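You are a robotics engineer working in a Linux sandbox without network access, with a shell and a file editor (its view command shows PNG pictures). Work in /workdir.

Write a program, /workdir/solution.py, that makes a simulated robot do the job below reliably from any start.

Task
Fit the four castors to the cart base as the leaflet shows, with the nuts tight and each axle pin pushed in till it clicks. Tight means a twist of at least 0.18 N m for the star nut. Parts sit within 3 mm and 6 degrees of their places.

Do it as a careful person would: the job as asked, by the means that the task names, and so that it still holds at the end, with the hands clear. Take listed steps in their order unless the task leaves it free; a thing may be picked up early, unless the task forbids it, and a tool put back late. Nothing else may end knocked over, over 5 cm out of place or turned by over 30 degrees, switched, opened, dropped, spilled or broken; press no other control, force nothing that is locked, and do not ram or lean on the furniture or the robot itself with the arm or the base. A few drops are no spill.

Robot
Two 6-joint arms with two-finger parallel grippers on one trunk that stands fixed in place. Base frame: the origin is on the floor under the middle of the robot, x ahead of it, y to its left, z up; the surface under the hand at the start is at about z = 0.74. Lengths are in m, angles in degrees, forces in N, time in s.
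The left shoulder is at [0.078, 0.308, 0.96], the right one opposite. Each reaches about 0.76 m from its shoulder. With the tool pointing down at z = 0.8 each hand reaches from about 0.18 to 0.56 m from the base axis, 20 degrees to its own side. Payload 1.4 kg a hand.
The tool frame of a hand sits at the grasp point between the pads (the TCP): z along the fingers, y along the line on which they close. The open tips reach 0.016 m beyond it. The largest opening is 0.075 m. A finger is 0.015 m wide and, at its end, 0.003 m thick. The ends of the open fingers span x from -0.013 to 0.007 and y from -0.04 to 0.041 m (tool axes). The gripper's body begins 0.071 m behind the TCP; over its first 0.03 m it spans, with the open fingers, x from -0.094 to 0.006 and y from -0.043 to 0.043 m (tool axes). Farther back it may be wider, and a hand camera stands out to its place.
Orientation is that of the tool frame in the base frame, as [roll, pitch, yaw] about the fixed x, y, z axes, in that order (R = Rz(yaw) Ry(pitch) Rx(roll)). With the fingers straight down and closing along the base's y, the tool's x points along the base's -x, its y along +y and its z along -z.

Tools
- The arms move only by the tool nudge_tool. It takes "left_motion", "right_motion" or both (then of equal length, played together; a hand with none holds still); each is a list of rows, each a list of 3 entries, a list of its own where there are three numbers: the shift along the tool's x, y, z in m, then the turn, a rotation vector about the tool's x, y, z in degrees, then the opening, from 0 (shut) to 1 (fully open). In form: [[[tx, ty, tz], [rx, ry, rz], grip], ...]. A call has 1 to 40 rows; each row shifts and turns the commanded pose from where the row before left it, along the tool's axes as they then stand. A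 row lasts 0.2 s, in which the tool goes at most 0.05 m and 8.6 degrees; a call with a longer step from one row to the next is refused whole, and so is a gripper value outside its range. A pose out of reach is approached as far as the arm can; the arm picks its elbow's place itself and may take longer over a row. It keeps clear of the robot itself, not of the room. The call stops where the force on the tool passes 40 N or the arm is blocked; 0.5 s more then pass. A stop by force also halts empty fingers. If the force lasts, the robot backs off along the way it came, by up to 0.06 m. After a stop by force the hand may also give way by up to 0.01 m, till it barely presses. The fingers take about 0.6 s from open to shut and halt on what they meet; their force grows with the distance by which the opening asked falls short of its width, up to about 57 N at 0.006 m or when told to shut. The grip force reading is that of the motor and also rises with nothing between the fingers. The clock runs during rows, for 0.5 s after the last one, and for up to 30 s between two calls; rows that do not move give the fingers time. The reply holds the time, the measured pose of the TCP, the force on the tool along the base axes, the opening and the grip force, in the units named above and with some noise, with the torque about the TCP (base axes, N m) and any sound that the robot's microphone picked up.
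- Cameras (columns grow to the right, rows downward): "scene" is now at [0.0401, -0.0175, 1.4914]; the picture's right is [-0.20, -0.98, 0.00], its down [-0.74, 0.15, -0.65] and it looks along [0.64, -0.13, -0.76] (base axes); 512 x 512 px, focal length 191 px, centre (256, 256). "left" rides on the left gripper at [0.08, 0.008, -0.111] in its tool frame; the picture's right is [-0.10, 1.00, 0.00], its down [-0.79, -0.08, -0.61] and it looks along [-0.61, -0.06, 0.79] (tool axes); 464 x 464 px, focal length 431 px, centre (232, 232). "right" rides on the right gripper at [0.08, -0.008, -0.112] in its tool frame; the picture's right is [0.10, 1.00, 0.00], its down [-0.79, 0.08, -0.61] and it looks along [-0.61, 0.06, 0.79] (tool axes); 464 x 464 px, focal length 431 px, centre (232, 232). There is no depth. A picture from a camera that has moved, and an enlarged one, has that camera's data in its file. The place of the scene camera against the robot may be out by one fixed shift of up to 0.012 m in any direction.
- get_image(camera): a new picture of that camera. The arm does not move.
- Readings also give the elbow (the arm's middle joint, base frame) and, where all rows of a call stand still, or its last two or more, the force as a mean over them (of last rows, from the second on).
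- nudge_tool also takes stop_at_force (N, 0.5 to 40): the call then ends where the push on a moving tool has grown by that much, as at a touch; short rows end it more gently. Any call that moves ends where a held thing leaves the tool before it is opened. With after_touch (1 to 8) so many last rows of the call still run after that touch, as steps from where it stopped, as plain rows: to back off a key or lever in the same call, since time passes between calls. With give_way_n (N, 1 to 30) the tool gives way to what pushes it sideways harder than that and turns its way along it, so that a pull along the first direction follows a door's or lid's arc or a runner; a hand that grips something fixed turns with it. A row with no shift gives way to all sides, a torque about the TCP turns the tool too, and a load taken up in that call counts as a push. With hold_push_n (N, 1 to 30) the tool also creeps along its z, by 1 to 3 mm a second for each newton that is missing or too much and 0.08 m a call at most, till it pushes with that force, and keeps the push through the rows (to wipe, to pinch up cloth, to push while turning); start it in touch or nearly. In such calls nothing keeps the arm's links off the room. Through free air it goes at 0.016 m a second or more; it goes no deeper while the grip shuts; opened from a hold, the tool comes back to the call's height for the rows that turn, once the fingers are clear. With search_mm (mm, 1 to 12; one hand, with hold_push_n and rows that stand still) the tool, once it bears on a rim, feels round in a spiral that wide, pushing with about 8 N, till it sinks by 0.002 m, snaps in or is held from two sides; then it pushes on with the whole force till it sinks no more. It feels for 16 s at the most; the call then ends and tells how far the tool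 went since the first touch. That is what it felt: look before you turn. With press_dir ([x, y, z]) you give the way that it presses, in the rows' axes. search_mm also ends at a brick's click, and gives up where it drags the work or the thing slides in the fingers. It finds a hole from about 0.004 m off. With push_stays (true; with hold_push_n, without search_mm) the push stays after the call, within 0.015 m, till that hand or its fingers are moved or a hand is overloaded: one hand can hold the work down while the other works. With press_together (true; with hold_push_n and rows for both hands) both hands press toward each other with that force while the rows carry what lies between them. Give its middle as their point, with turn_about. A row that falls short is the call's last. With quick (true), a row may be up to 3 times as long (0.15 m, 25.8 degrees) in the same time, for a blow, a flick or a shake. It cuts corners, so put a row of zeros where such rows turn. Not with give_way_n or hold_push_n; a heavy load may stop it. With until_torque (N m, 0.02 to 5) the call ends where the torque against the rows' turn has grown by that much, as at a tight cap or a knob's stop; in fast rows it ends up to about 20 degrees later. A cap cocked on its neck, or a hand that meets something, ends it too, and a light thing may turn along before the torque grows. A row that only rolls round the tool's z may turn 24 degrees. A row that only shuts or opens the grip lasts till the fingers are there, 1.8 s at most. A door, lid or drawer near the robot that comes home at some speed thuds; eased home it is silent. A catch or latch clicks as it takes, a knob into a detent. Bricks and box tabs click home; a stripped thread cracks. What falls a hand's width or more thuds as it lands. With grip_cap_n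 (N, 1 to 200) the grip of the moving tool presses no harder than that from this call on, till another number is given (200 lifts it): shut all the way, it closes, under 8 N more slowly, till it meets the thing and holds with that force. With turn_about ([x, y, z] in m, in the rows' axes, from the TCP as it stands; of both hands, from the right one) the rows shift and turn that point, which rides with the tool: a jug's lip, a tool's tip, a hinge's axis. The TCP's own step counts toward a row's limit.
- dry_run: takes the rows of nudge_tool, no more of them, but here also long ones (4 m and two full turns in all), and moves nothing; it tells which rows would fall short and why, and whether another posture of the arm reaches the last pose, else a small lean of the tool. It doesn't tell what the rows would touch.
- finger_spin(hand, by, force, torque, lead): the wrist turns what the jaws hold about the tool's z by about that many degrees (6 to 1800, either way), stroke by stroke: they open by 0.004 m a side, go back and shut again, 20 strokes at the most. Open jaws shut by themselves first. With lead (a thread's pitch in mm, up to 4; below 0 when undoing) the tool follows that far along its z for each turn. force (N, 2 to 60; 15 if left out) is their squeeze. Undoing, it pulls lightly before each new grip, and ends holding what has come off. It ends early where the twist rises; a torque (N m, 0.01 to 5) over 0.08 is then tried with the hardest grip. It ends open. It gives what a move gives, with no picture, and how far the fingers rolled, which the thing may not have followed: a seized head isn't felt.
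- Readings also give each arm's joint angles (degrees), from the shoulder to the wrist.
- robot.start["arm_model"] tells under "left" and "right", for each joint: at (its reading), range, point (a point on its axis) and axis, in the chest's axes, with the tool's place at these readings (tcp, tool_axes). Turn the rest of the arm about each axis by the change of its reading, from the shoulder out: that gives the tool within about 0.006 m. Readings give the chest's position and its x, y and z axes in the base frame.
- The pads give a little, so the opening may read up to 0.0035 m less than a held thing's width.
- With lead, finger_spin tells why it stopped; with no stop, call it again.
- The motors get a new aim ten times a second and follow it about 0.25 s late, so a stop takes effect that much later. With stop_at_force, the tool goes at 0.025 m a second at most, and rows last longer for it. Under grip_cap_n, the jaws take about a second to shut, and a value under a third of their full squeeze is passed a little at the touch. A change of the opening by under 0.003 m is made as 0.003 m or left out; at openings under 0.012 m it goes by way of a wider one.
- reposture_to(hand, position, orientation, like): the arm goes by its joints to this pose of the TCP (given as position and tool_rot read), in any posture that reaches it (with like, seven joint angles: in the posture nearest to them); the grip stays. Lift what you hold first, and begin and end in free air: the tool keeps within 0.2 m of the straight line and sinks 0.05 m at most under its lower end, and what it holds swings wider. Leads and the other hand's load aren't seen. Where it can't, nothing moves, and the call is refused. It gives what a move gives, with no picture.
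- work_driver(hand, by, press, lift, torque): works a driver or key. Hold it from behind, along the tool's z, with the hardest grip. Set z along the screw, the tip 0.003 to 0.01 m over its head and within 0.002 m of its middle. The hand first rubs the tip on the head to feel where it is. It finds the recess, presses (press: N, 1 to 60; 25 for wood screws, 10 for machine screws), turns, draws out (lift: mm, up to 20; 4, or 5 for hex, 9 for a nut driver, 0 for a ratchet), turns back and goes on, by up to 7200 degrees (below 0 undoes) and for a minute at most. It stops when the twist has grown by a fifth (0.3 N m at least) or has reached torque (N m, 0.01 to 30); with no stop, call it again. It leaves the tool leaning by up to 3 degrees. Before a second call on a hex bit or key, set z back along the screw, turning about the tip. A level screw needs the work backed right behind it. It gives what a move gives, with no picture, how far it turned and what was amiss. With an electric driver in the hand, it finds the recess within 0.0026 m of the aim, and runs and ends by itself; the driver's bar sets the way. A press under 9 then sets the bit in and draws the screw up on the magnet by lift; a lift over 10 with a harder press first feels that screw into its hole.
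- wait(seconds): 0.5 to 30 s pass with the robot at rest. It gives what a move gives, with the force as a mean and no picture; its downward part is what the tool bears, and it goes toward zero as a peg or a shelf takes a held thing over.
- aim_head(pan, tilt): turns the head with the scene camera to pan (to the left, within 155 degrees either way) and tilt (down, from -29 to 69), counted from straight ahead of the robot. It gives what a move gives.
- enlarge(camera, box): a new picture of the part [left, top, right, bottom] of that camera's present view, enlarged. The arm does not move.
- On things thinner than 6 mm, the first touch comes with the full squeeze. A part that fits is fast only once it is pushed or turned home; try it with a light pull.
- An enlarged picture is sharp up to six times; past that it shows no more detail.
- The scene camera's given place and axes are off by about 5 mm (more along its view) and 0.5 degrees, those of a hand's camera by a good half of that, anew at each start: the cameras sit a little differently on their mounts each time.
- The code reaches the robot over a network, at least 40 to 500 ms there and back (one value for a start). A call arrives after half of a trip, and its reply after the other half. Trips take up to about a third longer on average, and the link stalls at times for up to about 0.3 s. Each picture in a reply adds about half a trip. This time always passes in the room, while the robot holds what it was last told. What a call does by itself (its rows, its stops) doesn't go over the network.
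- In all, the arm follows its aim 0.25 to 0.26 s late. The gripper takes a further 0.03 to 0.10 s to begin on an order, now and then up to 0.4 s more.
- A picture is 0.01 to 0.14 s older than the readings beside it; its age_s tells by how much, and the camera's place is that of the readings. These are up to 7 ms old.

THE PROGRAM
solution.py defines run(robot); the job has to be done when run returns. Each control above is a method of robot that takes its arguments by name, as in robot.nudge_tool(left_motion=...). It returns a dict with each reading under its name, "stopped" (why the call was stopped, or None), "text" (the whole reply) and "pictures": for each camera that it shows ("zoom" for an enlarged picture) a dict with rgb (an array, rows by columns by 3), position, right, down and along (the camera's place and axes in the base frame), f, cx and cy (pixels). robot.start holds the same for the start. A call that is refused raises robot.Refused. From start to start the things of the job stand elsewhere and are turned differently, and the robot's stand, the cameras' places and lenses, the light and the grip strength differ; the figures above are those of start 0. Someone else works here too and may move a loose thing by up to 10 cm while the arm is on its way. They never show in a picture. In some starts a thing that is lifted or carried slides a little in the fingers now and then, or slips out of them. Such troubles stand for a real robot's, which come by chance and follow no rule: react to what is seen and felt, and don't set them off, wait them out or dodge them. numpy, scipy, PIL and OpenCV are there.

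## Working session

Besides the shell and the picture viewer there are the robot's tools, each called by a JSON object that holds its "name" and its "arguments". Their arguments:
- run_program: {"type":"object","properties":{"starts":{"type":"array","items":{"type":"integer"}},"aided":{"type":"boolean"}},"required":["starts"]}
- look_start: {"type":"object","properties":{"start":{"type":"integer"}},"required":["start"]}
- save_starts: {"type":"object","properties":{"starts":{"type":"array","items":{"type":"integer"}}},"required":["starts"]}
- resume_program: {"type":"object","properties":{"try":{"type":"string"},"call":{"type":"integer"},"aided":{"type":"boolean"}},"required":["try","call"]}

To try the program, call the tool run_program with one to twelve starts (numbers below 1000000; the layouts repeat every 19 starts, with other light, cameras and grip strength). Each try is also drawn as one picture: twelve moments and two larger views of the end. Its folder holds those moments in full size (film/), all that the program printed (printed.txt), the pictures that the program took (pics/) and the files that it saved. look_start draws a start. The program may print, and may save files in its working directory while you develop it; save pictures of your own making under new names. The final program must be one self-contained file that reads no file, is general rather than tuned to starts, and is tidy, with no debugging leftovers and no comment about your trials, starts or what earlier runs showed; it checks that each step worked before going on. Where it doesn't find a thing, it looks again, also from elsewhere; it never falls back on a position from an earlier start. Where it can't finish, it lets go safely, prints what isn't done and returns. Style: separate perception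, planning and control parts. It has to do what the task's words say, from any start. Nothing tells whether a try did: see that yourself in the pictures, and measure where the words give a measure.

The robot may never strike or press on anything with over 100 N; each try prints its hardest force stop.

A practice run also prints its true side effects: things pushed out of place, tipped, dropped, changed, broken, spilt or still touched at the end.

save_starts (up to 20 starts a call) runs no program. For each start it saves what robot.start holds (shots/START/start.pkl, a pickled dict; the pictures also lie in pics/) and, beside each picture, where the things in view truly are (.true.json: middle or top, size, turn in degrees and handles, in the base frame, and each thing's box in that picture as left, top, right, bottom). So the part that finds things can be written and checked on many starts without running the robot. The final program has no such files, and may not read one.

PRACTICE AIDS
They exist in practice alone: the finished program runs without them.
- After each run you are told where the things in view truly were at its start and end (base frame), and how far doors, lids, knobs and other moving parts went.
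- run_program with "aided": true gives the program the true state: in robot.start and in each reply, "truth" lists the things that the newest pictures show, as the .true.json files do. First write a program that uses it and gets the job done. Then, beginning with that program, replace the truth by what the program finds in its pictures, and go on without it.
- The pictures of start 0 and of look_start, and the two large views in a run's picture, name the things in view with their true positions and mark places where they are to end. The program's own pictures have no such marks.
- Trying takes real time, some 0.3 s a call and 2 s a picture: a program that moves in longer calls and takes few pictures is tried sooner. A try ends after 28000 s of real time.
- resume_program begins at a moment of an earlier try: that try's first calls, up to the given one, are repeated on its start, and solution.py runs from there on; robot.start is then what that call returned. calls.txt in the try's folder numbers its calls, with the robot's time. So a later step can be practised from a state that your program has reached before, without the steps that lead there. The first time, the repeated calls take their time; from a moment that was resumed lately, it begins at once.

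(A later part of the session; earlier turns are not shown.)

```bash
cd /workdir; wc -l src/*.py; cat src/p4_world.py
```

```text
   144 src/p1_geom.py
   258 src/p2_shapes.py
   364 src/p3_vision.py
   425 src/p4_world.py
   437 src/p5_plan.py
   185 src/p6_arm.py
   529 src/p7_job.py
  2342 total


# ---------------------------------------------------------------- perception: the workplace

TABLE_Z = .74
LEAFLET_X, LEAFLET_HALF = .205, .225   # the leaflet stands this far behind the middle of the board
WALL = .6                              # the room may end this far beside that middle
UPRIGHT = np.eye(3)
RESTS = dict(   # the usual ways a thing lies: its turn from upright, the period and the step of its heading
    base=[(UPRIGHT, 180, 4)],
    pad=[(UPRIGHT, 180, 7.5)],
    fork=[(UPRIGHT, 360, 7.5)],
    wheel=[(UPRIGHT, 180, 12)],
    pin=[(UPRIGHT, 360, 15)],
    nut=[(UPRIGHT, 60, 15), (turn("x", 53 * DEG), 360, 20)])
FALLEN = dict(
    base=[], pad=[],
    fork=[(turn("x", 91 * DEG), 360, 10), (turn("x", -96 * DEG), 360, 10), (turn("y", -147 * DEG), 360, 10)],
    wheel=[(turn("x", 90 * DEG), 1, 1), (turn("x", 70 * DEG), 360, 30), (turn("x", 30 * DEG), 360, 20)],
    pin=[(turn("y", -90 * DEG), 1, 1)],
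    nut=[(turn("x", 180 * DEG), 60, 15), (turn("x", 90 * DEG), 360, 20)])
TOPS = dict(board=(BOARD_HALF, 0), base=(BASE_HALF, BASE_TOP), pad=(np.array([52, 25]) * MM, PAD_THICK * MM),
            fork=(np.array([52, 18]) * MM, PLATE_THICK * MM), rest=(np.array([20, 7]) * MM, 7 * MM))
ALL_RESTS = {kind: RESTS[kind] + FALLEN[kind] for kind in RESTS}
CLEAR = dict(board=.25, base=.3, pad=.35, fork=.3, wheel=.35, pin=.35, nut=.35, finger=.3)   # least score of a true fit
SURE = .52                                                                                     # score beyond doubt


class Trouble(Exception):
    """A step that did not work."""


def swing_of(part):
    """By how many degrees a part may have swung in the fingers; pictures tell less of that than the grip does for a pin."""
    return 1 if part.kind == "pin" else 4


def read_pose(reply, hand):
    return pose(Rotation.from_euler("xyz", reply[hand + "_tool_rot"], degrees=True).as_matrix(), reply[hand + "_position"])


class World:
    """Finds the kit with the head camera and keeps track of it with the hand cameras."""

    def __init__(self, robot, chains):
        self.robot, self.belief = robot, Belief()
        self.board, self.base = Frame(self.belief, "board"), Frame(self.belief, "base")
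        self.parts = [Frame(self.belief, kind) for kind in ("pad", "fork", "wheel", "pin", "nut") for _ in range(4)]
        self.sites = leaflet_sites(self.base)
        self.holders, self.mirages, self.head, self.wide, self.leaflet = [], [], None, None, 0.
        self.spare = Frame(self.belief)
        self.tools, self.cameras, self.fingers = {}, {}, {}
        self.preview = View(robot.start["pictures"][HANDS[0]], Frame(self.belief), near=True)
        for hand, chain in chains.items():
            read = read_pose(robot.start, hand)
            tool = self.tools[hand] = Tool(self.belief, chain, read)
            mount = inv(read) @ camera_pose(robot.start["pictures"][hand])
            self.cameras[hand] = Frame(self.belief).put(tool.T @ mount, tool, spread(2.3, .3))
            self.fingers[hand] = [Frame(self.belief, "finger", finger_shape(side)).put(tool.T, tool, spread(.1, 0))
                                  for side in (1, -1)]

    # -- what lies where

    def held(self, hand):
        return next((t for t in self.parts if t.parent is self.tools[hand] and not t.lost), None)

    def standing(self):
        return [t for t in [self.board, self.base] + self.parts if not t.lost and not isinstance(t.parent, Tool)]

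    def loose(self):
        return [t for t in self.parts if not t.lost and t.parent is self.board]

    def fitted(self, *kinds):
        return [site.part for site in self.sites if site.part and site.kind in (kinds or STEPS)]

    def support(self, points):
        """Height of the flat top under each point."""
        if self.board.lost:
            return np.full(np.shape(points)[:-1], TABLE_Z)
        height = self.board.T[2, 3] - BOARD_THICK
        tops = [self.board] + [h for h in self.holders if h.kind in TOPS]
        for thing in tops if self.base.lost else tops + [self.base] + self.fitted("pad", "fork"):
            (half, top), T = TOPS[thing.kind], thing.T
            over = (np.abs((points - T[:3, 3]) @ T[:3, :2]) < half).all(-1)
            height = np.maximum(height, over * (T[2, 3] + top))
        return height

    def lying(self, kind, R, point, floor=None):
        """The pose of a thing with these axes whose middle is over the point and which touches what is under it."""
        shape = SHAPES[kind]
        floor = self.support(point) if floor is None else floor
        T = pose(R, point - R @ shape.centre)
        T[..., 2, 3] = floor - (R[..., 2, :] @ shape.corners.T).min(-1)
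        return T

    def is_level(self, thing, T):
        """Whether a thing at T lies squarely on what is under it."""
        axis = "xyz".index(SYMMETRY[thing.kind][1] or "z")
        lowest = apply(T, thing.shape.corners)[:, 2].min() - self.support(apply(T, thing.shape.centre))
        return abs(lowest) < 1.5 * MM and abs(wrap(np.arccos(np.clip(T[2, axis], -1, 1)), 90 * DEG)) < 1.5 * DEG

    def lay(self, thing, T, mm=3., deg=5., propped=False):
        """Believes that a loose thing lies at T, with its height and tilt in doubt unless it lies level."""
        if thing is self.board:
            return thing.put(T, None, spread((20, 20, 1), (.05, .05, 2)))
        height, tilt = (3, 7) if thing is not self.base and (propped or not self.is_level(thing, T)) else (.3, .3)
        return thing.put(T, self.board, spread((mm, mm, height), (tilt, tilt, deg)))

    def lose(self, part):
        """Gives a part up for lost, remembering where it was last."""
        self.lay(part, part.T).lost = True

    def vacant(self, thing, T):
        """Whether a thing could lie at T: not in another part, on the leaflet or where none turned out to be."""
        middle, size = apply(T, thing.shape.centre), np.ptp(thing.shape.corners, axis=0)
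        if thing is self.board:
            return True
        (x, y, _), eye = apply(inv(self.board.T), [middle, self.head.T[:3, 3]])
        sight_lines = np.interp((LEAFLET_X, x), (eye[0], max(x, LEAFLET_X)), (eye[1], y))
        if x > LEAFLET_X and (np.abs(sight_lines - self.leaflet) < LEAFLET_HALF).any() or not (-.215 < x < .3 and abs(y) < WALL):
            return False
        if sum(kind == thing.kind and np.linalg.norm((middle - point)[:2]) < .015 for kind, point in self.mirages) > 1:
            return False
        for other in self.standing():
            apart = np.linalg.norm((other.middle - middle)[:2])
            if other in self.parts and other is not thing and apart < .08:
                depth = max(solid.depth(apply(inv(other.T), middle)[None])[0] for solid in other.shape.solids)
                if depth > -.35 * size.min() or other.kind == thing.kind and apart < .8 * size[:2].min():
                    return False
        return True

    def share_in_sight(self, hand, T, thing):
        """How much of a thing's outline the hand's camera would see with the tool at T."""
        self.preview.camera.anchor = T @ self.cameras[hand].local
        return Fit(self.preview, [thing], self.standing() + self.holders).share(thing)

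    def sees(self, hand, T, thing):
        """Whether the hand's camera would see enough of a thing, and from high enough, to measure it."""
        ray = (T @ self.cameras[hand].local)[:3, 3] - thing.middle
        return ray[2] > .35 * np.linalg.norm(ray) and self.share_in_sight(hand, T, thing) > .55

    # -- finding things in a picture

    def search(self, view, kind, centres, span, rests=None, lift=0., ways=RESTS):
        """Likely poses of a thing within the span of the given points, each with its score and the view."""
        shape, found = SHAPES[kind], []
        for centre in centres:
            floor = self.support(centre) + lift
            reach = span * view.f / np.linalg.norm(centre - view.camera.T[:3, 3])
            for R in rests or [turn("z", a * DEG) @ R for R, period, step in ways[kind] for a in np.arange(0, period, step)]:
                T = self.lying(kind, R, centre, floor)
                middle = apply(T, shape.centre)
                for score, slid in view.slide(view.edges(shape, T, clip=False), reach, 60, 2):
                    found.append((score, R, view.pixels(middle) + slid, middle[2], floor - lift))
        found.sort(key=lambda f: -f[0])
        guesses = []
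        for score, R, uv, z, floor in found[:150]:
            floor_there = self.support(view.on_plane(uv, z))
            point = view.on_plane(uv, z + floor_there - floor)
            guesses.append((score, view, self.lying(kind, R, point, floor_there + lift)))
        return guesses

    def try_fit(self, view, thing, blockers, span=0):
        """The score and the refined pose of one thing, leaving the belief as it is."""
        fit = Fit(view, [thing], blockers)
        found = fit.edges() if span else None
        if found:
            self.belief.x[:] = fit.jumps(found, span)[0]
        fit.refine((6, 4, 3, 2))
        score, T = fit.scores.get(thing, 0) * min(1, fit.counts.get(thing, 0) / 20), thing.T
        fit.undo()
        return score, T

    def weigh(self, view, thing, T, blockers, propped=False):
        """The score and the refined pose of a guess at where a lost thing lies."""
        score, T = self.try_fit(view, self.lay(thing, T, propped=propped), blockers, 0 if thing in self.parts else 12)
        thing.lost = True
        if view.near:
            score *= min(1, 2 * Fit(view, [thing], blockers).share(thing))
        if thing.kind == "nut":
            black = view.darkness(thing.shape.solids[0], T, [b for b in blockers if b in self.parts])
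            score *= min(1, .85 + black if view.near else .3 + 1.2 * black)
        corners = apply(T, thing.shape.corners)
        sunk = thing in self.parts and corners[:, 2].min() < self.support(corners).min() - MM
        return score - .08 * propped - .08 * sunk, T

    def adopt(self, things, guesses, blockers=(), leeway=.1, tries=4):
        """Gives things of one kind the best of the guessed poses that hold up; those left over are lost.

        A pose counts for less the farther it is from where one of them was last, beyond the leeway."""
        probe, spots = things[0], []
        apart = .6 * np.sort(np.ptp(probe.shape.corners, axis=0))[1]
        last = {thing: thing.T for thing in things if thing.parent}

        def away(T, thing):
            return np.linalg.norm((apply(T, probe.shape.centre) - apply(last.get(thing, T), probe.shape.centre))[:2])

        def merit(trial):
            distance = min(away(trial[-1], thing) for thing in things)
            return trial[0] - .1 * (distance > apart) - .1 * (distance > .13)

        for thing in things:
            thing.lost = True
        blockers = self.standing() + list(blockers)
        for _, view, T in sorted(guesses, key=merit, reverse=True):
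            middle = apply(T, probe.shape.centre)
            spot = next((s for s in spots if np.linalg.norm(middle - s[0]) < apart), None)
            if (len(spot[2]) < tries if spot else len(spots) < len(things) + 6) and self.vacant(probe, T):
                if not spot:
                    spots.append((middle, view, []))
                (spot or spots[-1])[2].append(self.weigh(view, probe, T, blockers))
        spots.sort(key=lambda s: -max(map(merit, s[2])))
        for _, view, tried in spots[:len(things) + 2] if probe in self.parts else []:
            score, T = max(tried, key=merit)
            if .2 < score < SURE + .1:
                closer = self.search(view, probe.kind, [apply(T, probe.shape.centre)], apart, ways=ALL_RESTS)
                tried += [self.weigh(view, probe, U, blockers) for _, _, U in closer[:30]]
                tried += [self.weigh(view, probe, U, blockers, True) for _, U in sorted(tried, key=merit)[-5:]]
        waiting = list(things)
        for score, T in sorted((t for spot in spots for t in spot[2]), key=merit, reverse=True):
            if waiting and min(score, merit((score, T)) + leeway) > CLEAR[probe.kind] + .05 and self.vacant(waiting[0], T):
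                thing = min(waiting, key=lambda t: away(T, t))
                self.lay(thing, T).score = score
                waiting.remove(thing)
        if probe in waiting:
            probe.put(last.get(probe, np.eye(4)), self.board if probe in last else None, 0).lost = True
        DEBUG("adopt", probe.kind, len(things), len(waiting), np.array([max(t[0] for t in s[2]) for s in spots]))

    def confirm(self, view, things, blockers):
        """Fits things to a picture, leaving out those that are not where they were thought to be."""
        scores = {}
        for _ in range(3):
            fit = Fit(view, things, blockers)
            fit.lock()
            scores.update({t: s for t, s in fit.scores.items() if fit.counts[t] > 12})
            amiss = [t for t in fit.scores if fit.scores[t] < CLEAR[t.kind]]
            things = [t for t in fit.scores if t not in amiss]
            if any(fit.counts[t] > 12 for t in things) and not any(fit.counts[t] > 12 for t in amiss):
                fit.keep()
                break
            fit.undo()
            if not amiss:
                break
        return scores

    # -- the head camera

    def zoom(self, point, half):
        """An enlarged head-camera picture of the surroundings of a point."""
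        u, v = self.wide.pixels(point)
        w = int(half * self.wide.f / np.linalg.norm(point - self.head.T[:3, 3]))
        u, v = (int(np.clip(c, w, n - w)) for c, n in zip((u, v), self.wide.limit))
        return View(self.robot.enlarge(camera="scene", box=[u - w, v - w, u + w, v + w])["pictures"]["zoom"], self.head)

    def grid(self, xs, ys):
        return [apply(self.board.T, (x, y, 0)) for x in xs for y in ys]

    def find_board(self):
        self.robot.aim_head(pan=0, tilt=56)
        picture = self.robot.get_image(camera="scene")["pictures"]["scene"]
        self.head = Frame(self.belief).put(camera_pose(picture), None, spread(8, .5))
        self.wide = View(picture, self.head)
        view = self.zoom(np.array([.5, 0, TABLE_Z]), .6)
        centres = [np.array([x, y, TABLE_Z]) for x in np.arange(.42, .63, .04) for y in np.arange(-.2, .21, .08)]
        headings = [turn("z", a * DEG) for a in np.arange(-12, 12.1, 2)]
        self.adopt([self.board], self.search(view, "board", centres, .05, headings))
        if self.board.lost:
            raise Trouble("the kit's board is not in sight")
        self.confirm(view, [self.board], [])
        self.find_leaflet(view)

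    def find_leaflet(self, view):
        """Finds the middle of the leaflet along the board's far edge by its print."""
        step = 2 * MM
        ys, zs = np.arange(-.4, .4, step), np.arange(.04, .16, step)
        uv = view.pixels(apply(self.board.T, block([LEAFLET_X + .035], ys, zs))).astype(np.float32).reshape(len(ys), -1, 2)
        grey = np.log(cv2.remap(view.rgb, uv[..., 0], uv[..., 1], cv2.INTER_LINEAR).mean(2) + 12)
        printed = (np.abs(grey[:, 2:] - grey[:, :-2]).max(1) / .12).clip(0, 1) ** 2
        self.leaflet = ys[np.convolve(printed, np.hanning(2 * LEAFLET_HALF / step) ** .25, "same").argmax()]

    def find_base(self):
        view, before = self.zoom(self.board.middle, .36), self.base.T
        self.adopt([self.base], self.search(view, "base", self.grid((-.1, -.03, .04), (-.08, 0, .08)), .05))
        if self.base.lost:
            raise Trouble("the cart base is not in sight")
        self.lay(self.base, nearest_like("base", self.base.T, before))

    def scan(self, view, kind, ways, lift=0.):
        """Likely poses of a thing anywhere in a picture."""
        places = (np.arange(4) + .5) / 4
        centres = [view.on_plane(view.limit * (u, v), self.board.T[2, 3]) for u in places for v in places]
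        span = .14 * view.limit[0] * np.linalg.norm(centres[0] - view.camera.T[:3, 3]) / view.f
        return self.search(view, kind, centres, span, lift=lift, ways=ways)

    def check(self, views):
        """Fits all that stands to the head camera's pictures; gives the best score of each thing."""
        scores = {}
        for view in views:
            for thing, score in self.confirm(view, self.standing(), self.standing() + self.holders).items():
                scores[thing] = max(score, scores.get(thing, 0))
        return scores

    def survey(self):
        """Checks every thing with the head camera and looks for those that are lost; gives their scores."""
        first = not self.holders
        if self.board.lost:
            self.find_board()
        views = [self.zoom(middle, .23) for middle in self.grid([-.005], (.42, .14, -.14, -.42))]
        for least in (SURE, CLEAR["base"]):
            if self.base.lost:
                self.find_base()
            self.base.loosen(spread((2, 2, 0), (0, 0, 1)))
            for thing, score in self.check(views).items():
                thing.lost = thing.parent is self.board and score < (least if thing is self.base else CLEAR[thing.kind] + .05)
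            if not self.base.lost:
                break
        for ways in (RESTS, ALL_RESTS):
            for kind in ("pad", "fork", "wheel", "pin", "nut"):
                lost = [t for t in self.parts if t.kind == kind and t.lost]
                if lost:
                    lift = .007 * (first and kind == "pin")
                    guesses = [g for view in views for g in self.scan(view, kind, ways if first else ALL_RESTS, lift)]
                    guesses += [(1, view, t.T) for t in lost for view in views if t.parent and view.inside(view.pixels(t.middle), 25)]
                    self.adopt(lost, guesses)
            self.mirages = self.mirages if all(not t.lost for t in self.parts) else []
        scores = self.check(views)
        if first:
            self.add_holders()
        return scores

    def add_holders(self):
        """Wheels come in cradles and pins on rests, which stay where they are."""
        for part in self.parts:
            if part.kind in ("wheel", "pin") and not part.lost:
                T = pose(turn("z", heading(part.T[:3, 0])), np.r_[part.T[:2, 3], self.board.T[2, 3]])
                self.holders.append(Frame(self.belief, "cradle" if part.kind == "wheel" else "rest").put(T, self.board, 0))
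                if part.kind == "pin":
                    part.put(T @ shift(z=.014), self.board, spread((3, 3, .3), (1, 1, 4)))

    # -- the hand cameras

    def hand_view(self, hand, gap):
        picture = self.robot.get_image(camera=hand)["pictures"][hand]
        tool, camera = self.tools[hand], self.cameras[hand]
        tool.q = tool.chain.inverse(camera_pose(picture) @ inv(camera.anchor))
        tool.drift()
        for finger, side in zip(self.fingers[hand], (1, -1)):
            finger.anchor = shift(y=side * gap / 2)
        return View(picture, camera, near=True)

    def follow_held(self, view, part, blockers):
        """Measures how a part sits in the fingers, where it may have slid or swung, unless something hides it."""
        tool, fingers = part.parent, [b for b in blockers if b.kind == "finger"]
        slip = spread((1.2, .3, 2.4), (1.5, swing_of(part), 1.5))
        part.loosen(.15 * slip)
        seen, whole = (len(Fit(view, [part], others).edges().get(part, ())) for others in (blockers, fingers))
        if seen < .75 * whole:
            return part.score
        score, _ = self.try_fit(view, part, blockers)
        usual, tried = max(SURE, part.score - .08) if seen == whole else CLEAR[part.kind] - .1, []
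        self.spare.kind, self.spare.shape = part.kind, part.shape
        for swing, spin in product((0, 8, -8, 18, -18, 30, -30, 45, -45), (0, 15, 30, 45) if part.kind == "nut" else (0,)):
            if max([score] + [t[0] for t in tried]) < usual:
                T = tool.T @ shift(z=.008) @ pose(turn("y", swing * DEG)) @ shift(z=-.008) @ part.local @ pose(turn("z", spin * DEG))
                tried.append(self.try_fit(view, self.spare.put(T, tool, 2 * slip), fingers, 40))
        best, T = max(tried, key=lambda t: t[0], default=(0, None))
        if best > max(score + .08, CLEAR[part.kind] + .1):
            DEBUG("slid", part.kind, "%.2f -> %.2f" % (score, best), difference(inv(tool.T) @ T, part.local) / spread(1, 1))
            part.put(T, tool, slip)
        part.score = self.confirm(view, [part], blockers).get(part, 0)
        return part.score

    def follow_loose(self, view, part, blockers):
        """Measures where a loose part lies, looking round for it if it is not where it was."""
        before, others = part.T, [b for b in blockers if b not in self.standing() and b is not part]
        if part.lost:
            self.adopt([part], self.scan(view, part.kind, ALL_RESTS), others, .05)
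        else:
            part.loosen(spread((1.5, 1.5, .1), (0, 0, 2)))
            score, T = self.try_fit(view, part, blockers, 16)
            if score < SURE:
                centres = [part.middle + (x, y, 0) for x in (-.06, 0, .06) for y in (-.06, 0, .06)]
                guesses = [(1, view, T), (1, view, before)] + self.search(view, part.kind, centres, .04, ways=ALL_RESTS)
                self.adopt([part], guesses, others, 0)
                self.mirages += [(part.kind, part.middle)] * part.lost
        part.sighted = not part.lost
        return 0 if part.lost else self.confirm(view, [part], blockers).get(part, 0)

    def follow_base(self, view, blockers):
        """Measures where the base lies with what is on it; it is lost if none of that is seen in its place."""
        self.base.loosen(spread((1.5, 1.5, .1), (0, 0, 1)))
        things = [self.base] + self.fitted()
        in_sight = sum(edges[:, 8].sum() for edges in Fit(view, things, blockers).edges().values()) > 60
        scores = self.confirm(view, things, blockers)
        self.base.lost = in_sight and all(score < CLEAR[thing.kind] + .05 for thing, score in scores.items())
        return scores

    def follow_nut(self, view, nut, blockers):
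        """Measures how high a nut stands on its stud, whichever way its lobes point."""
        sigma, T = spread((.3, .3, 1.5), (.7, .7, 8)), nut.T
        tried = [self.try_fit(view, nut.put(T @ pose(turn("z", a * DEG)), self.base, sigma), blockers) for a in (0, 15, 30, 45)]
        nut.put(max(tried, key=lambda t: t[0])[1], self.base, sigma)
        return self.confirm(view, [nut], blockers).get(nut, 0)

    def look(self, hand, gap, sought=None):
        """Updates the belief from a hand-camera picture; gives the score of each thing in sight."""
        view, held, scores = self.hand_view(hand, gap), self.held(hand), {}
        things = self.standing()
        blockers = things + self.holders + self.fingers[hand] + [held] * bool(held)
        if held:
            scores[held] = self.follow_held(view, held, blockers)
        else:
            self.confirm(view, self.fingers[hand], self.fingers[hand])
        for thing in things:
            if thing.parent is self.board:
                thing.loosen(spread((.1, .1, 0), (0, 0, .05)) * (3 if thing is self.base else 1))
        apart = [self.base] + self.fitted() if sought is self.base else [sought]
        apart = [] if self.tools[hand].strange else apart
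        scores.update(self.confirm(view, [t for t in things if t not in apart], blockers))
        if sought is self.base:
            scores.update(self.follow_base(view, blockers))
        elif sought:
            scores[sought] = (self.follow_nut if sought in self.fitted() else self.follow_loose)(view, sought, blockers)
        SHOW(self, view, scores, blockers, sought or held)
        return scores
```

```bash
cd /workdir; cat src/p7_job.py
```

```text
# ---------------------------------------------------------------- control: the job

def feeling(*radii):
    """Sideways offsets with which a part that is held back feels for its place."""
    return [np.zeros(2)] * 3 + [spot[:2] * MM for radius in radii for spot in lathe([(radius, 0)], sides=6)]


FEELS = dict(pad=feeling(1.5, 3), fork=feeling(1.5, 3), nut=feeling(.8, 1.5), wheel=feeling(1.5))
LAGS = dict(pad=5 * MM, fork=5 * MM, nut=4 * MM, wheel=8 * MM)                          # how hard a part is fed
ENOUGH = dict(pad=1.5 * MM, fork=1.5 * MM, nut=2 * MM, wheel=2 * MM, pin=6.5 * MM)      # how near counts as gone in
PIN_AIMS = np.array([.2, 2]) * MM   # a pin is offered at these heights in turn, as its tip sinks once it has missed
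PIN_CAUGHT = 13 * MM                # with no more than this to go, a pin is through the near cheek
WOBBLE = pose(exp_rot(np.r_[np.zeros((1, 3)), lathe([(3.5, 0)], 0, sides=10), np.zeros((2, 3))] * DEG))
THREAD_PITCH = 1 * MM
PIN_HOME_GAP = (PIN_HEAD + CHEEK + CATCH) * MM


class Job:
    def __init__(self, robot):
        self.world = World(robot, {hand: Chain(robot.start, hand) for hand in HANDS})
        self.planner = Planner(self.world)
        self.arms = {hand: Arm(robot, hand, self.world.tools[hand]) for hand in HANDS}
        self.chosen, self.effort, self.setback = None, Counter(), Trouble("it took too many goes")

    # -- getting about

    def look(self, arm, sought=None):
        hidden = sought in self.world.loose() and not self.world.sees(arm.hand, arm.tool.T, sought)
        return self.world.look(arm.hand, arm.gap, None if hidden else sought)

    def watch(self, arm, thing):
        """Looks at a thing that has to be there for the work to go on."""
        scores = self.look(arm, thing)
        if thing and thing.lost:
            raise Trouble("the %s is no longer where it was" % thing.kind)
        return scores

    def travel(self, arm, goal, gap=None):
        """Takes the tool to a pose over everything in the way, with the other arm drawn back."""
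        for other in self.arms.values():
            if other is not arm:
                self.park(other)
        self.carry(arm, goal, gap)

    def carry(self, arm, goal, gap=None):
        start = arm.tool.T
        way = self.planner.way(arm.hand, goal, max(arm.gap, gap or 0))
        if way[0, 2, 3] > start[2, 3] + 5 * MM and not arm.follow(line(start, way[0])):
            raise Trouble("the hand was stopped as it rose")
        if arm.astray:
            arm.resume()
        arm.opening = arm.opening if gap is None else gap
        if not arm.follow(way, line(way[-1], goal), stride=.025 if self.world.held(arm.hand) else arm.STRIDE):
            raise Trouble("the hand was stopped on its way")

    def park(self, arm):
        if arm.parked:
            return
        azimuth = (40 if arm.hand == "left" else -35) * DEG
        goal = pose(hanging(azimuth), np.r_[arm.chain.root[:2] + .14 * np.array([np.cos(azimuth), np.sin(azimuth)]), .94])
        if self.world.board.lost:
            arm.follow(arm.chain.between(arm.tool.T, goal, np.linspace(0, 1, 21)))
        else:
            self.carry(arm, goal)
        arm.parked = True

    def survey(self):
        for arm in self.arms.values():
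            self.park(arm)
        scores = self.world.survey()
        DEBUG("survey", " ".join("%s:%.2f" % (t.kind, s) for t, s in scores.items()), "lost", [p.kind for p in self.world.parts if p.lost])
        return scores

    def visit(self, point, part=None):
        """Takes a hand camera to where it sees a place well; gives the arm."""
        hand, goal = self.planner.vantage(point, part)
        self.travel(self.arms[hand], goal, None if self.world.held(hand) else .07)
        return self.arms[hand]

    def sight(self, part):
        self.watch(self.visit(part.middle, part), part)
        part.sighted = True

    def hunt(self, part):
        """Looks for a lost part with the hand cameras, beginning where it was last."""
        last = part.middle if part.parent else self.world.board.middle
        places = sorted(self.world.grid((-.12, .13), np.arange(-.5, .51, .2)), key=lambda p: np.linalg.norm(p - last))
        for point in [last] + places:
            if self.look(self.visit(point), part)[part]:
                return
        raise Trouble("a %s is nowhere to be seen" % part.kind)

    def close_in(self, arm, goal, direction, end=0., sought=None):
        """Runs up along a line to a distance from a goal, which is measured anew on the way."""
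        if not arm.slide(backed(goal(), end + RUN_UP, direction), .015):
            raise Trouble("the hand was stopped as it came near")
        before = goal()
        arm.glide(before, direction, end + RUN_UP, end + RUN_UP / 2)
        self.watch(arm, sought)
        if np.linalg.norm(difference(goal(), before) / spread(10, 15)) > 1:
            if sought in self.world.loose():
                sought.sighted = False
            raise Trouble("things look different from near by")
        return arm.glide(goal(), direction, end + RUN_UP / 2, end)

    def hover(self, arm, part, local, gap, height):
        """Brings open fingers over a place on a loose part; tells whether they are there and the part is where it was."""
        before = part.T
        over = backed(before @ local, height)
        if not part.sighted and not self.world.sees(arm.hand, over, part):
            return self.sight(part)
        self.travel(arm, over, gap)
        self.watch(arm, part)
        if not part.sighted:
            return self.sight(part)
        DEBUG("hover change", difference(nearest_like(part.kind, part.T, before), before) / spread(1, 1))
        return alike(part.kind, part.T, before)

    def withdraw(self, arm, gap):
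        arm.set_gap(gap)
        arm.slide(backed(arm.tool.T, .045))

    # -- bringing things within reach

    def rake(self, part, gap, hand, behind, way):
        """Draws a part nearer over the board with the tips of the open fingers."""
        arm, local, planned = self.arms[hand], inv(part.T) @ behind, part.T
        if not self.hover(arm, part, local, gap, .05):
            return

        def goal():
            return shift(*part.T[:3, 3] - planned[:3, 3]) @ behind

        self.close_in(arm, goal, UP, sought=part)
        length, outward = min(np.linalg.norm(way), .11), -way / np.linalg.norm(way)
        short = arm.glide(backed(goal(), -length, outward), outward, length, 0, .01, .015)
        self.world.lay(part, backed(part.T, min(0, short + 6 * MM - length), outward), 8, 10)
        clear = backed(arm.tool.T, 6 * MM, outward)
        arm.follow(line(arm.tool.T, clear), line(clear, backed(clear, .06, UP)))
        self.look(arm, part)

    def pull_base(self, goal):
        """Takes the base by its two near pegs and slides it to a pose."""
        base, grips = self.world.base, self.planner.base_handles()
        arms = {self.arms[hand]: grip for hand, grip in grips.items()}
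        for arm, grip in arms.items():
            self.carry(arm, backed(base.T @ grip.T, .07), .035)
            self.watch(arm, self.world.base)
        for arm, grip in arms.items():
            self.close_in(arm, lambda: base.T @ grip.T, UP, sought=base)
        drive({arm: arm.rows([arm.aim] * 5, [0] * 5) for arm in arms})
        DEBUG("base gaps", [arm.gap / MM for arm in arms])
        if all(arm.gap > 2 * MM for arm in arms):
            held = {arm: inv(base.T) @ arm.tool.T for arm in arms}
            for T in list(line(base.T, goal)) + [goal] * 2:
                aims = {arm: arm.chain.inverse(arm.aim) + .7 * (arm.joints(T @ held[arm]) - arm.tool.q) for arm in arms}
                if not drive({arm: arm.rows(line(arm.aim, arm.chain.forward(aims[arm]))[1::2]) for arm in arms}):
                    break
            drive({arm: arm.rows(line(arm.aim, arm.read)[1::2]) for arm in arms})
            seen = [arm.tool.T @ inv(held[arm]) @ grip.T for arm, grip in arms.items()]
            was = [base.T @ grip.T for grip in arms.values()]
            R = turn("z", heading(seen[0][:3, 3] - seen[1][:3, 3]) - heading(was[0][:3, 3] - was[1][:3, 3]))
            move = (np.mean(seen, 0)[:3, 3] - R @ np.mean(was, 0)[:3, 3]) * (1, 1, 0)
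            self.world.lay(base, pose(R, move) @ base.T, 4, 2)
        drive({arm: arm.rows([arm.aim] * 3, [.035] * 3) for arm in arms})
        for arm in arms:
            arm.slide(backed(arm.tool.T, .06, UP))
        for arm in arms:
            self.watch(arm, self.world.base)
        DEBUG("dragged", difference(base.T, goal) / spread(1, 1))

    def bring_base(self):
        """Pulls the base to where the hands reach all of its corners; tells whether it is there already."""
        base, planner = self.world.base, self.planner
        if base.lost:
            self.survey()
        goal = planner.base_goal()
        DEBUG("base", base.T[:2, 3], planner.base_cost(base.T), "goal", goal[:2, 3], planner.base_cost(goal))
        if planner.base_cost(base.T) < planner.base_cost(goal) + 1.5:
            return True
        self.pull_base(goal)

    # -- taking and leaving parts

    def fetch(self, site):
        """Takes up a part for a site, or does something that brings one within reach."""
        world, planner = self.world, self.planner
        lost = [p for p in world.parts if p.kind == site.kind and p.lost]
        if lost:
            self.survey()
        parts = sorted((p for p in world.loose() if p.kind == site.kind), key=lambda p: (p is not self.chosen, p.T[0, 3]))
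        if self.chosen in lost and self.chosen.lost or not parts:
            self.chosen, part = None, self.chosen if self.chosen in lost else lost[0]
            return self.hunt(part)
        for part in parts:
            pick = planner.pick(part, site)
            if pick:
                self.chosen = part
                return self.take(part, pick)
        for part in parts:
            self.chosen, gap = part, dict(pad=40, nut=12).get(part.kind, 20) * MM
            if not part.sighted:
                return self.sight(part)
            sweep = planner.sweep(part, gap)
            pick = None if sweep and part.kind == "pad" and world.is_level(part, part.T) else planner.grab(part)
            if pick:
                return self.take(part, pick, 1.)
            if sweep:
                return self.rake(part, gap, *sweep)
            blocker = planner.blocker(part)
            if blocker:
                return self.take(*blocker, 1.)
        self.survey()
        raise Trouble("no %s can be got at" % site.kind)

    def take(self, part, pick, wear=0.):
        """Takes up a part; the wear makes the same grip dearer next time even if it works."""
        arm, grip, planned = self.arms[pick.hand], pick.grip, part.T
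        if not self.hover(arm, part, pick.before, grip.opening, .055):
            return
        self.planner.failures[part, grip.key] += wear

        def found():
            return nearest_like(part.kind, part.T, planned)

        short = self.close_in(arm, lambda: found() @ pick.before, way_out(found() @ pick.before), sought=part)
        if short < 6 * MM:
            arm.set_gap(0, 5)
        DEBUG("gripped", part.kind, "gap %.1f short %.1f" % (arm.gap / MM, short / MM))
        tool, gripped = arm.tool.T, grip.holds(arm.gap)
        slack = (inv(tool) @ found() @ pick.before)[:3, 3] * (1, 0, 1)
        arm.grip = grip.closed(arm.gap)
        if not (gripped and arm.slide(backed(tool, .045), .012) and arm.tool.T[2, 3] > tool[2, 3] + 8 * MM):
            self.withdraw(arm, grip.opening)
            self.planner.failures[part, grip.key] += 1
            part.loosen(spread((4, 4, 0), (0, 0, 8)))
            part.sighted = False
            raise Trouble("the fingers did not get hold of the %s" % part.kind)
        part.put(arm.tool.T @ shift(*slack) @ inv(pick.after) @ inv(found()) @ part.T, arm.tool, spread((1.2, .4, 1.2), (2, swing_of(part), 2)))
        part.score = SURE

    def check_hold(self, arm, part):
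        if not arm.grip.holds(arm.gap):
            self.world.lose(part)
            arm.set_gap(arm.grip.opening)
            raise Trouble("the %s slipped out" % part.kind)

    def deliver(self, arm, part, site):
        """Takes a held part to the site, or to a place on its way there or out of the way."""
        self.check_hold(arm, part)
        seen = self.look(arm)[part] > CLEAR[part.kind]
        DEBUG("held", part.kind, "%.2f" % part.score, "gap %.1f" % (arm.gap / MM), "vs grip", difference(nearest_like(part.kind, part.local, inv(arm.grip.T)), inv(arm.grip.T)) / spread(1, 1))
        drop = seen and part.kind == site.kind and self.planner.drop(part, site, arm.hand, arm.grip, True)
        if drop and drop.final:
            if self.enter(arm, part, site, drop):
                return self.release(arm, part, site)
            drop = self.planner.drop(part, site, arm.hand, arm.grip, False)
        self.put_down(arm, part, drop or self.planner.unload(part, arm.hand, arm.grip))

    def put_down(self, arm, part, drop):
        world = self.world
        place, planned = inv(world.board.T) @ drop.goal, part.local

        def goal():
            return drop.tool_pose(part, world.board.T @ place)

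        self.travel(arm, backed(goal(), RUN_UP + 5 * MM, UP))
        self.check_hold(arm, part)
        self.look(arm)
        if not alike(part.kind, part.local, planned):
            return
        arm.glide(goal(), UP, RUN_UP, 2 * MM)
        arm.feed(goal(), UP, 2.5 * MM, 2 * feeling(), 8 * MM)
        self.check_hold(arm, part)
        T = part.T
        arm.set_gap(arm.grip.opening)
        world.lay(part, world.lying(part.kind, nearest_like(part.kind, drop.goal, T)[:3, :3], apply(T, part.shape.centre)))
        arm.slide(backed(arm.tool.T, .045))
        self.look(arm, part)

    # -- fitting parts

    def enter(self, arm, part, site, drop):
        """Brings a held part to its site and into it; tells whether it went in."""
        direction, sideways = way_in(site), part.kind == "pin"
        gate = GATES[part.kind] + (4 if sideways else 2) * MM
        aim, planned, start = 0, part.local, gate + RUN_UP + 8 * MM * sideways

        def goal():
            return backed(drop.tool_pose(part, release_pose(site)), aim, UP)

        def inspect(sought=None):
            self.check_hold(arm, part)
            self.look(arm, sought)
            return (part.T[:3, 3] - release_pose(site)[:3, 3]) @ direction

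        self.travel(arm, backed(backed(goal(), start, direction), 15 * MM, UP))
        for aim in PIN_AIMS if sideways else (0, 0, 0):
            self.check_hold(arm, part)
            if arm.astray:
                arm.resume()
            scores = self.watch(arm, self.world.base)
            if site.under and not site.under.checked and scores.get(site.under.part, 1) < CLEAR[site.under.kind]:
                self.recheck(site.under)
                raise Trouble("the %s had to be checked" % site.under.kind)
            if not alike(part.kind, part.local, planned):
                break
            if sideways:
                arm.slide(backed(goal(), start, direction), .015)
            self.close_in(arm, goal, direction, gate)
            inspect()
            DEBUG("gate", part.kind, "aim %.1f" % (aim / MM), site.misfit(part.T)[0] / MM, "%.1f" % (site.misfit(part.T)[1] / DEG), TRUE(part, site))
            for _ in range(1 if sideways else 2):
                if sideways:
                    self.thread(arm, site, goal())
                else:
                    arm.feed(goal(), direction, ENOUGH[part.kind], FEELS[part.kind], LAGS[part.kind])
                left = inspect(self.world.base if sideways else None)
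                DEBUG("entered", part.kind, "left %.1f" % (left / MM), site.misfit(part.T)[0] / MM, "%.1f" % (site.misfit(part.T)[1] / DEG), TRUE(part, site))
                if left < ENOUGH[part.kind] and not self.world.base.lost:
                    return True
            back = backed(arm.tool.T, start - left, direction)
            arm.swing(np.r_[arm.tool.T[None], line(arm.tool.T, back)], stride=.012)
            arm.slide(backed(back, 15 * MM, UP))
        self.check_hold(arm, part)
        return False

    def thread(self, arm, site, goal):
        """Finds the hole in the near cheek with a held pin, and works the pin on into the wheel."""
        direction = way_in(site)
        if arm.push(goal, direction, PIN_CAUGHT - 2 * MM, 10 * MM, 3 * MM) < PIN_CAUGHT or arm.seek(direction):
            arm.push(goal, direction, 0, 44 * MM, 9 * MM, site.T @ WOBBLE @ inv(site.T))
        self.world.base.loosen(spread((4, 1, 0), (0, 0, 1.5)))

    def release(self, arm, part, site):
        """Lets go of a part that has gone in, and sees that it stays there."""
        T = part.T
        arm.set_gap(arm.grip.opening)
        site.part = part.put(T if part.kind == "pin" else nearest_like(part.kind, release_pose(site), T), site.parent, spread(1.2, 2))
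        arm.slide(backed(arm.tool.T, .045))
        score, (offset, angle) = self.look(arm).get(part), site.misfit(part.T)
        DEBUG("placed", part.kind, score, offset / MM, "%.1f" % (angle / DEG))
        site.done = part.kind in ("pad", "fork", "wheel")
        for other in self.world.loose():
            other.sighted = False
        if site.done and score is not None and (score < CLEAR[part.kind] or np.linalg.norm(offset) > 2.8 * MM or angle > 4 * DEG):
            self.undo(site, score > CLEAR[part.kind])

    def undo(self, site, seen):
        """Takes note that a part is not in its place after all."""
        self.chosen, site.part, site.done = site.part, None, False
        self.world.lay(self.chosen, self.chosen.T).loosen(spread(1, 2))
        self.chosen.lost = not seen
        raise Trouble("the %s does not sit in its place" % site.kind)

    def recheck(self, site):
        """Takes a good look at a fitted part that may have been knocked out of its place."""
        score = self.watch(self.visit(site.part.middle, site.part), self.world.base).get(site.part, 1)
        DEBUG("doubted", site.kind, site.corner, score)
        site.checked = score > CLEAR[site.kind]
        if not site.checked:
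            self.undo(site, False)

    def tighten(self, site):
        """Runs a nut down its stud, stroke by stroke, and tightens it."""
        nut, (hand, grip, first, last) = site.part, self.planner.arc(site)
        arm, height = self.arms[hand], site.misfit(nut.T)[0][2]

        def at(angle, drop=0.):
            return backed(site.T @ pose(turn("z", angle)) @ grip.T, height - np.asarray(drop)[..., None], UP)

        def turned():
            return np.pi / 2 - wrap(heading((grip.T @ inv(at(first)) @ arm.tool.T @ inv(grip.T))[:3, 0]) + np.pi / 2)

        def measure():
            nut.put(backed(nearest_like("nut", site.T, nut.T), height, UP), self.world.base, 0)
            if self.look(arm, nut)[nut] < CLEAR["nut"]:
                self.withdraw(arm, grip.opening)
                if self.look(arm, nut)[nut] < CLEAR["nut"]:
                    self.undo(site, False)
                raise Trouble("the nut was not in sight")
            DEBUG("nut height %.1f seen" % (height / MM), site.misfit(nut.T)[0] / MM)
            return np.clip(site.misfit(nut.T)[0][2], 0, NUT_PROUD)

        self.travel(arm, backed(at(first), .045), grip.opening)
        self.watch(arm, self.world.base)
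        height = measure()
        self.close_in(arm, lambda: at(first), way_out(at(first)))
        angles, lead = np.linspace(first, last, 13), (first - last) / (2 * np.pi) * THREAD_PITCH
        for stroke in range(int(2 * NUT_PROUD / lead)):
            if stroke % 3 == 2:
                height = (height + measure()) / 2
            arm.home_in(at(first))
            arm.set_gap(0, 3)
            press = 4 * MM * (height > NUT_PROUD - MM)
            DEBUG("stroke", stroke, "gap %.1f" % (arm.gap / MM), difference(arm.tool.T, at(first)) / spread(1, 1))
            drops = np.minimum(np.linspace(0, 4, 13), 1) * press + np.linspace(0, lead, 13)
            free = arm.swing(at(angles, drops), until_torque=.3)
            DEBUG("  end", free, "turned %.0f" % (turned() / DEG), "twist", arm.twist, "u6 %.2f" % ((arm.chain.inverse(arm.aim) - arm.tool.q)[5] / DEG), difference(arm.tool.T, at(first - turned(), lead)) / spread(1, 1))
            height = max(0, height - turned() / (2 * np.pi) * THREAD_PITCH)
            if not free and self.wrench(arm, at, first - turned()):
                self.withdraw(arm, grip.opening)
                site.done = measure() < 1.5 * MM
                return
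            arm.set_gap(grip.opening, 3)
            arm.swing(at(np.linspace(last if free else first - turned(), first, 13), np.linspace(press * free, 0, 13)))
        self.withdraw(arm, grip.opening)
        raise Trouble("the nut does not get tight")

    @staticmethod
    def wrench(arm, at, angle):
        """Turns a nut that has come to its seat a little further; tells whether it then takes enough twist."""
        twists, step = [], 3 * DEG
        for k in range(7):
            arm.swing(at(angle - step * np.array([k, k + 1])), pause=2)
            twists.append(arm.twist)
            DEBUG("  wrench", arm.twist, "u", (arm.chain.inverse(arm.aim) - arm.tool.q) / DEG)
            if k > 2 and np.mean(twists[-2:]) > .42:
                break
        arm.play([arm.read] * 2)
        return np.mean(twists[-2:]) > .3

    def squeeze(self, site):
        """Presses a pin home between the fingers, against the catch on the far cheek."""
        fork, pin = site.parent, site.part
        proud = np.clip(-site.misfit(pin.T)[0][0], 0, PIN_PROUD + ENOUGH["pin"])
        hand, grip = self.planner.choose(fork.T @ shift(y=proud / 2), SQUEEZES, without=[pin])
        arm = self.arms[hand]

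        def goal(out=proud):
            return fork.T @ shift(y=out / 2) @ grip.T

        self.travel(arm, backed(goal(), .045), grip.opening)
        self.watch(arm, self.world.base)
        self.close_in(arm, goal, way_out(goal()))
        outs = np.r_[np.arange(proud + 6 * MM, MM, -3.2 * MM), -2 * MM, -15 * MM, [-PIN_HOME_GAP] * 3]
        joints = arm.joints(np.array([goal(out) for out in outs.clip(0, proud)]))
        arm.play(arm.chain.forward(arm.chain.inverse(arm.aim) + joints - joints[0]), PIN_HOME_GAP + outs)
        gap, clicked = arm.gap, "snap" in arm.text
        DEBUG("squeezed gap %.1f" % (gap / MM), clicked)
        self.withdraw(arm, min(gap + 20 * MM, grip.opening))
        if gap < PIN_HOME_GAP - 6 * MM and not clicked:
            if self.look(arm).get(pin, 0) < CLEAR["pin"]:
                self.undo(site, False)
            raise Trouble("the fingers missed the pin")
        pin.put(backed(nearest_like("pin", site.T, pin.T), max(0, gap - PIN_HOME_GAP), way_in(site)), fork, spread(.5, 1))
        site.done = clicked or gap < PIN_HOME_GAP + .5 * MM

    # -- the whole

    def advance(self, site):
        """Does the next thing that a site needs; tells whether it is done."""
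        world = self.world
        holding = [(arm, world.held(hand)) for hand, arm in self.arms.items() if world.held(hand)]
        if world.base.lost:
            self.survey()
        elif holding:
            self.deliver(*holding[0], site)
        elif site.part is None:
            self.fetch(site)
        else:
            (self.tighten if site.kind == "nut" else self.squeeze)(site)
        return site.done

    def review(self, kind):
        """Looks over the work after a step."""
        scores = self.survey()
        for site in self.world.sites:
            if site.kind == kind and kind not in ("nut", "pin") and scores.get(site.part, 1) < .45:
                self.recheck(site)

    def todo(self):
        """The open sites of the first step that has any, the far ones first."""
        sites, middle = [s for s in self.world.sites if not s.done], self.world.base.T[0, 3]
        return sorted((s for s in sites if s.kind == sites[0].kind), key=lambda s: (s.T[0, 3] < middle, s.T[1, 3]))

    def prepare(self):
        for _ in range(8):
            try:
                if self.bring_base():
                    return
            except Trouble as trouble:
                DEBUG("TROUBLE", trouble)
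                self.setback = trouble
        if self.world.base.lost:
            raise self.setback

    def assemble(self):
        """Works through the sites, turning to another of the same step where one makes trouble."""
        while self.todo():
            todo = self.todo()
            site = min(todo, key=lambda s: self.effort[s] // 24)
            if self.effort[site] > 64 or sum(self.effort.values()) > 300:
                raise self.setback
            self.effort[site] += 1
            try:
                if self.advance(site) and len(todo) == 1:
                    self.review(site.kind)
            except Trouble as trouble:
                DEBUG("TROUBLE", trouble)
                self.setback = trouble
                self.effort[site] += 3

    def stand_down(self):
        """Puts down whatever is still held, and draws both hands back."""
        for hand, arm in self.arms.items():
            for _ in range(3):
                with suppress(Trouble, self.world.robot.Refused):
                    part = self.world.held(hand)
                    if part:
                        self.put_down(arm, part, self.planner.unload(part, hand, arm.grip))
                    elif not arm.parked:
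                        arm.set_gap(max(arm.opening, min(arm.gap + 10 * MM, arm.FULL_GAP)))
                        self.park(arm)


def run(robot):
    job = Job(robot)
    try:
        job.prepare()
        job.assemble()
    except (Trouble, robot.Refused) as trouble:
        missing = Counter(site.kind for site in job.world.sites if not site.done)
        print("Gave up: %s. Not fitted: %s." % (trouble, ", ".join("%d x %s" % (n, kind) for kind, n in missing.items())))
    else:
        print("All four castors are fitted.")
    job.stand_down()
```

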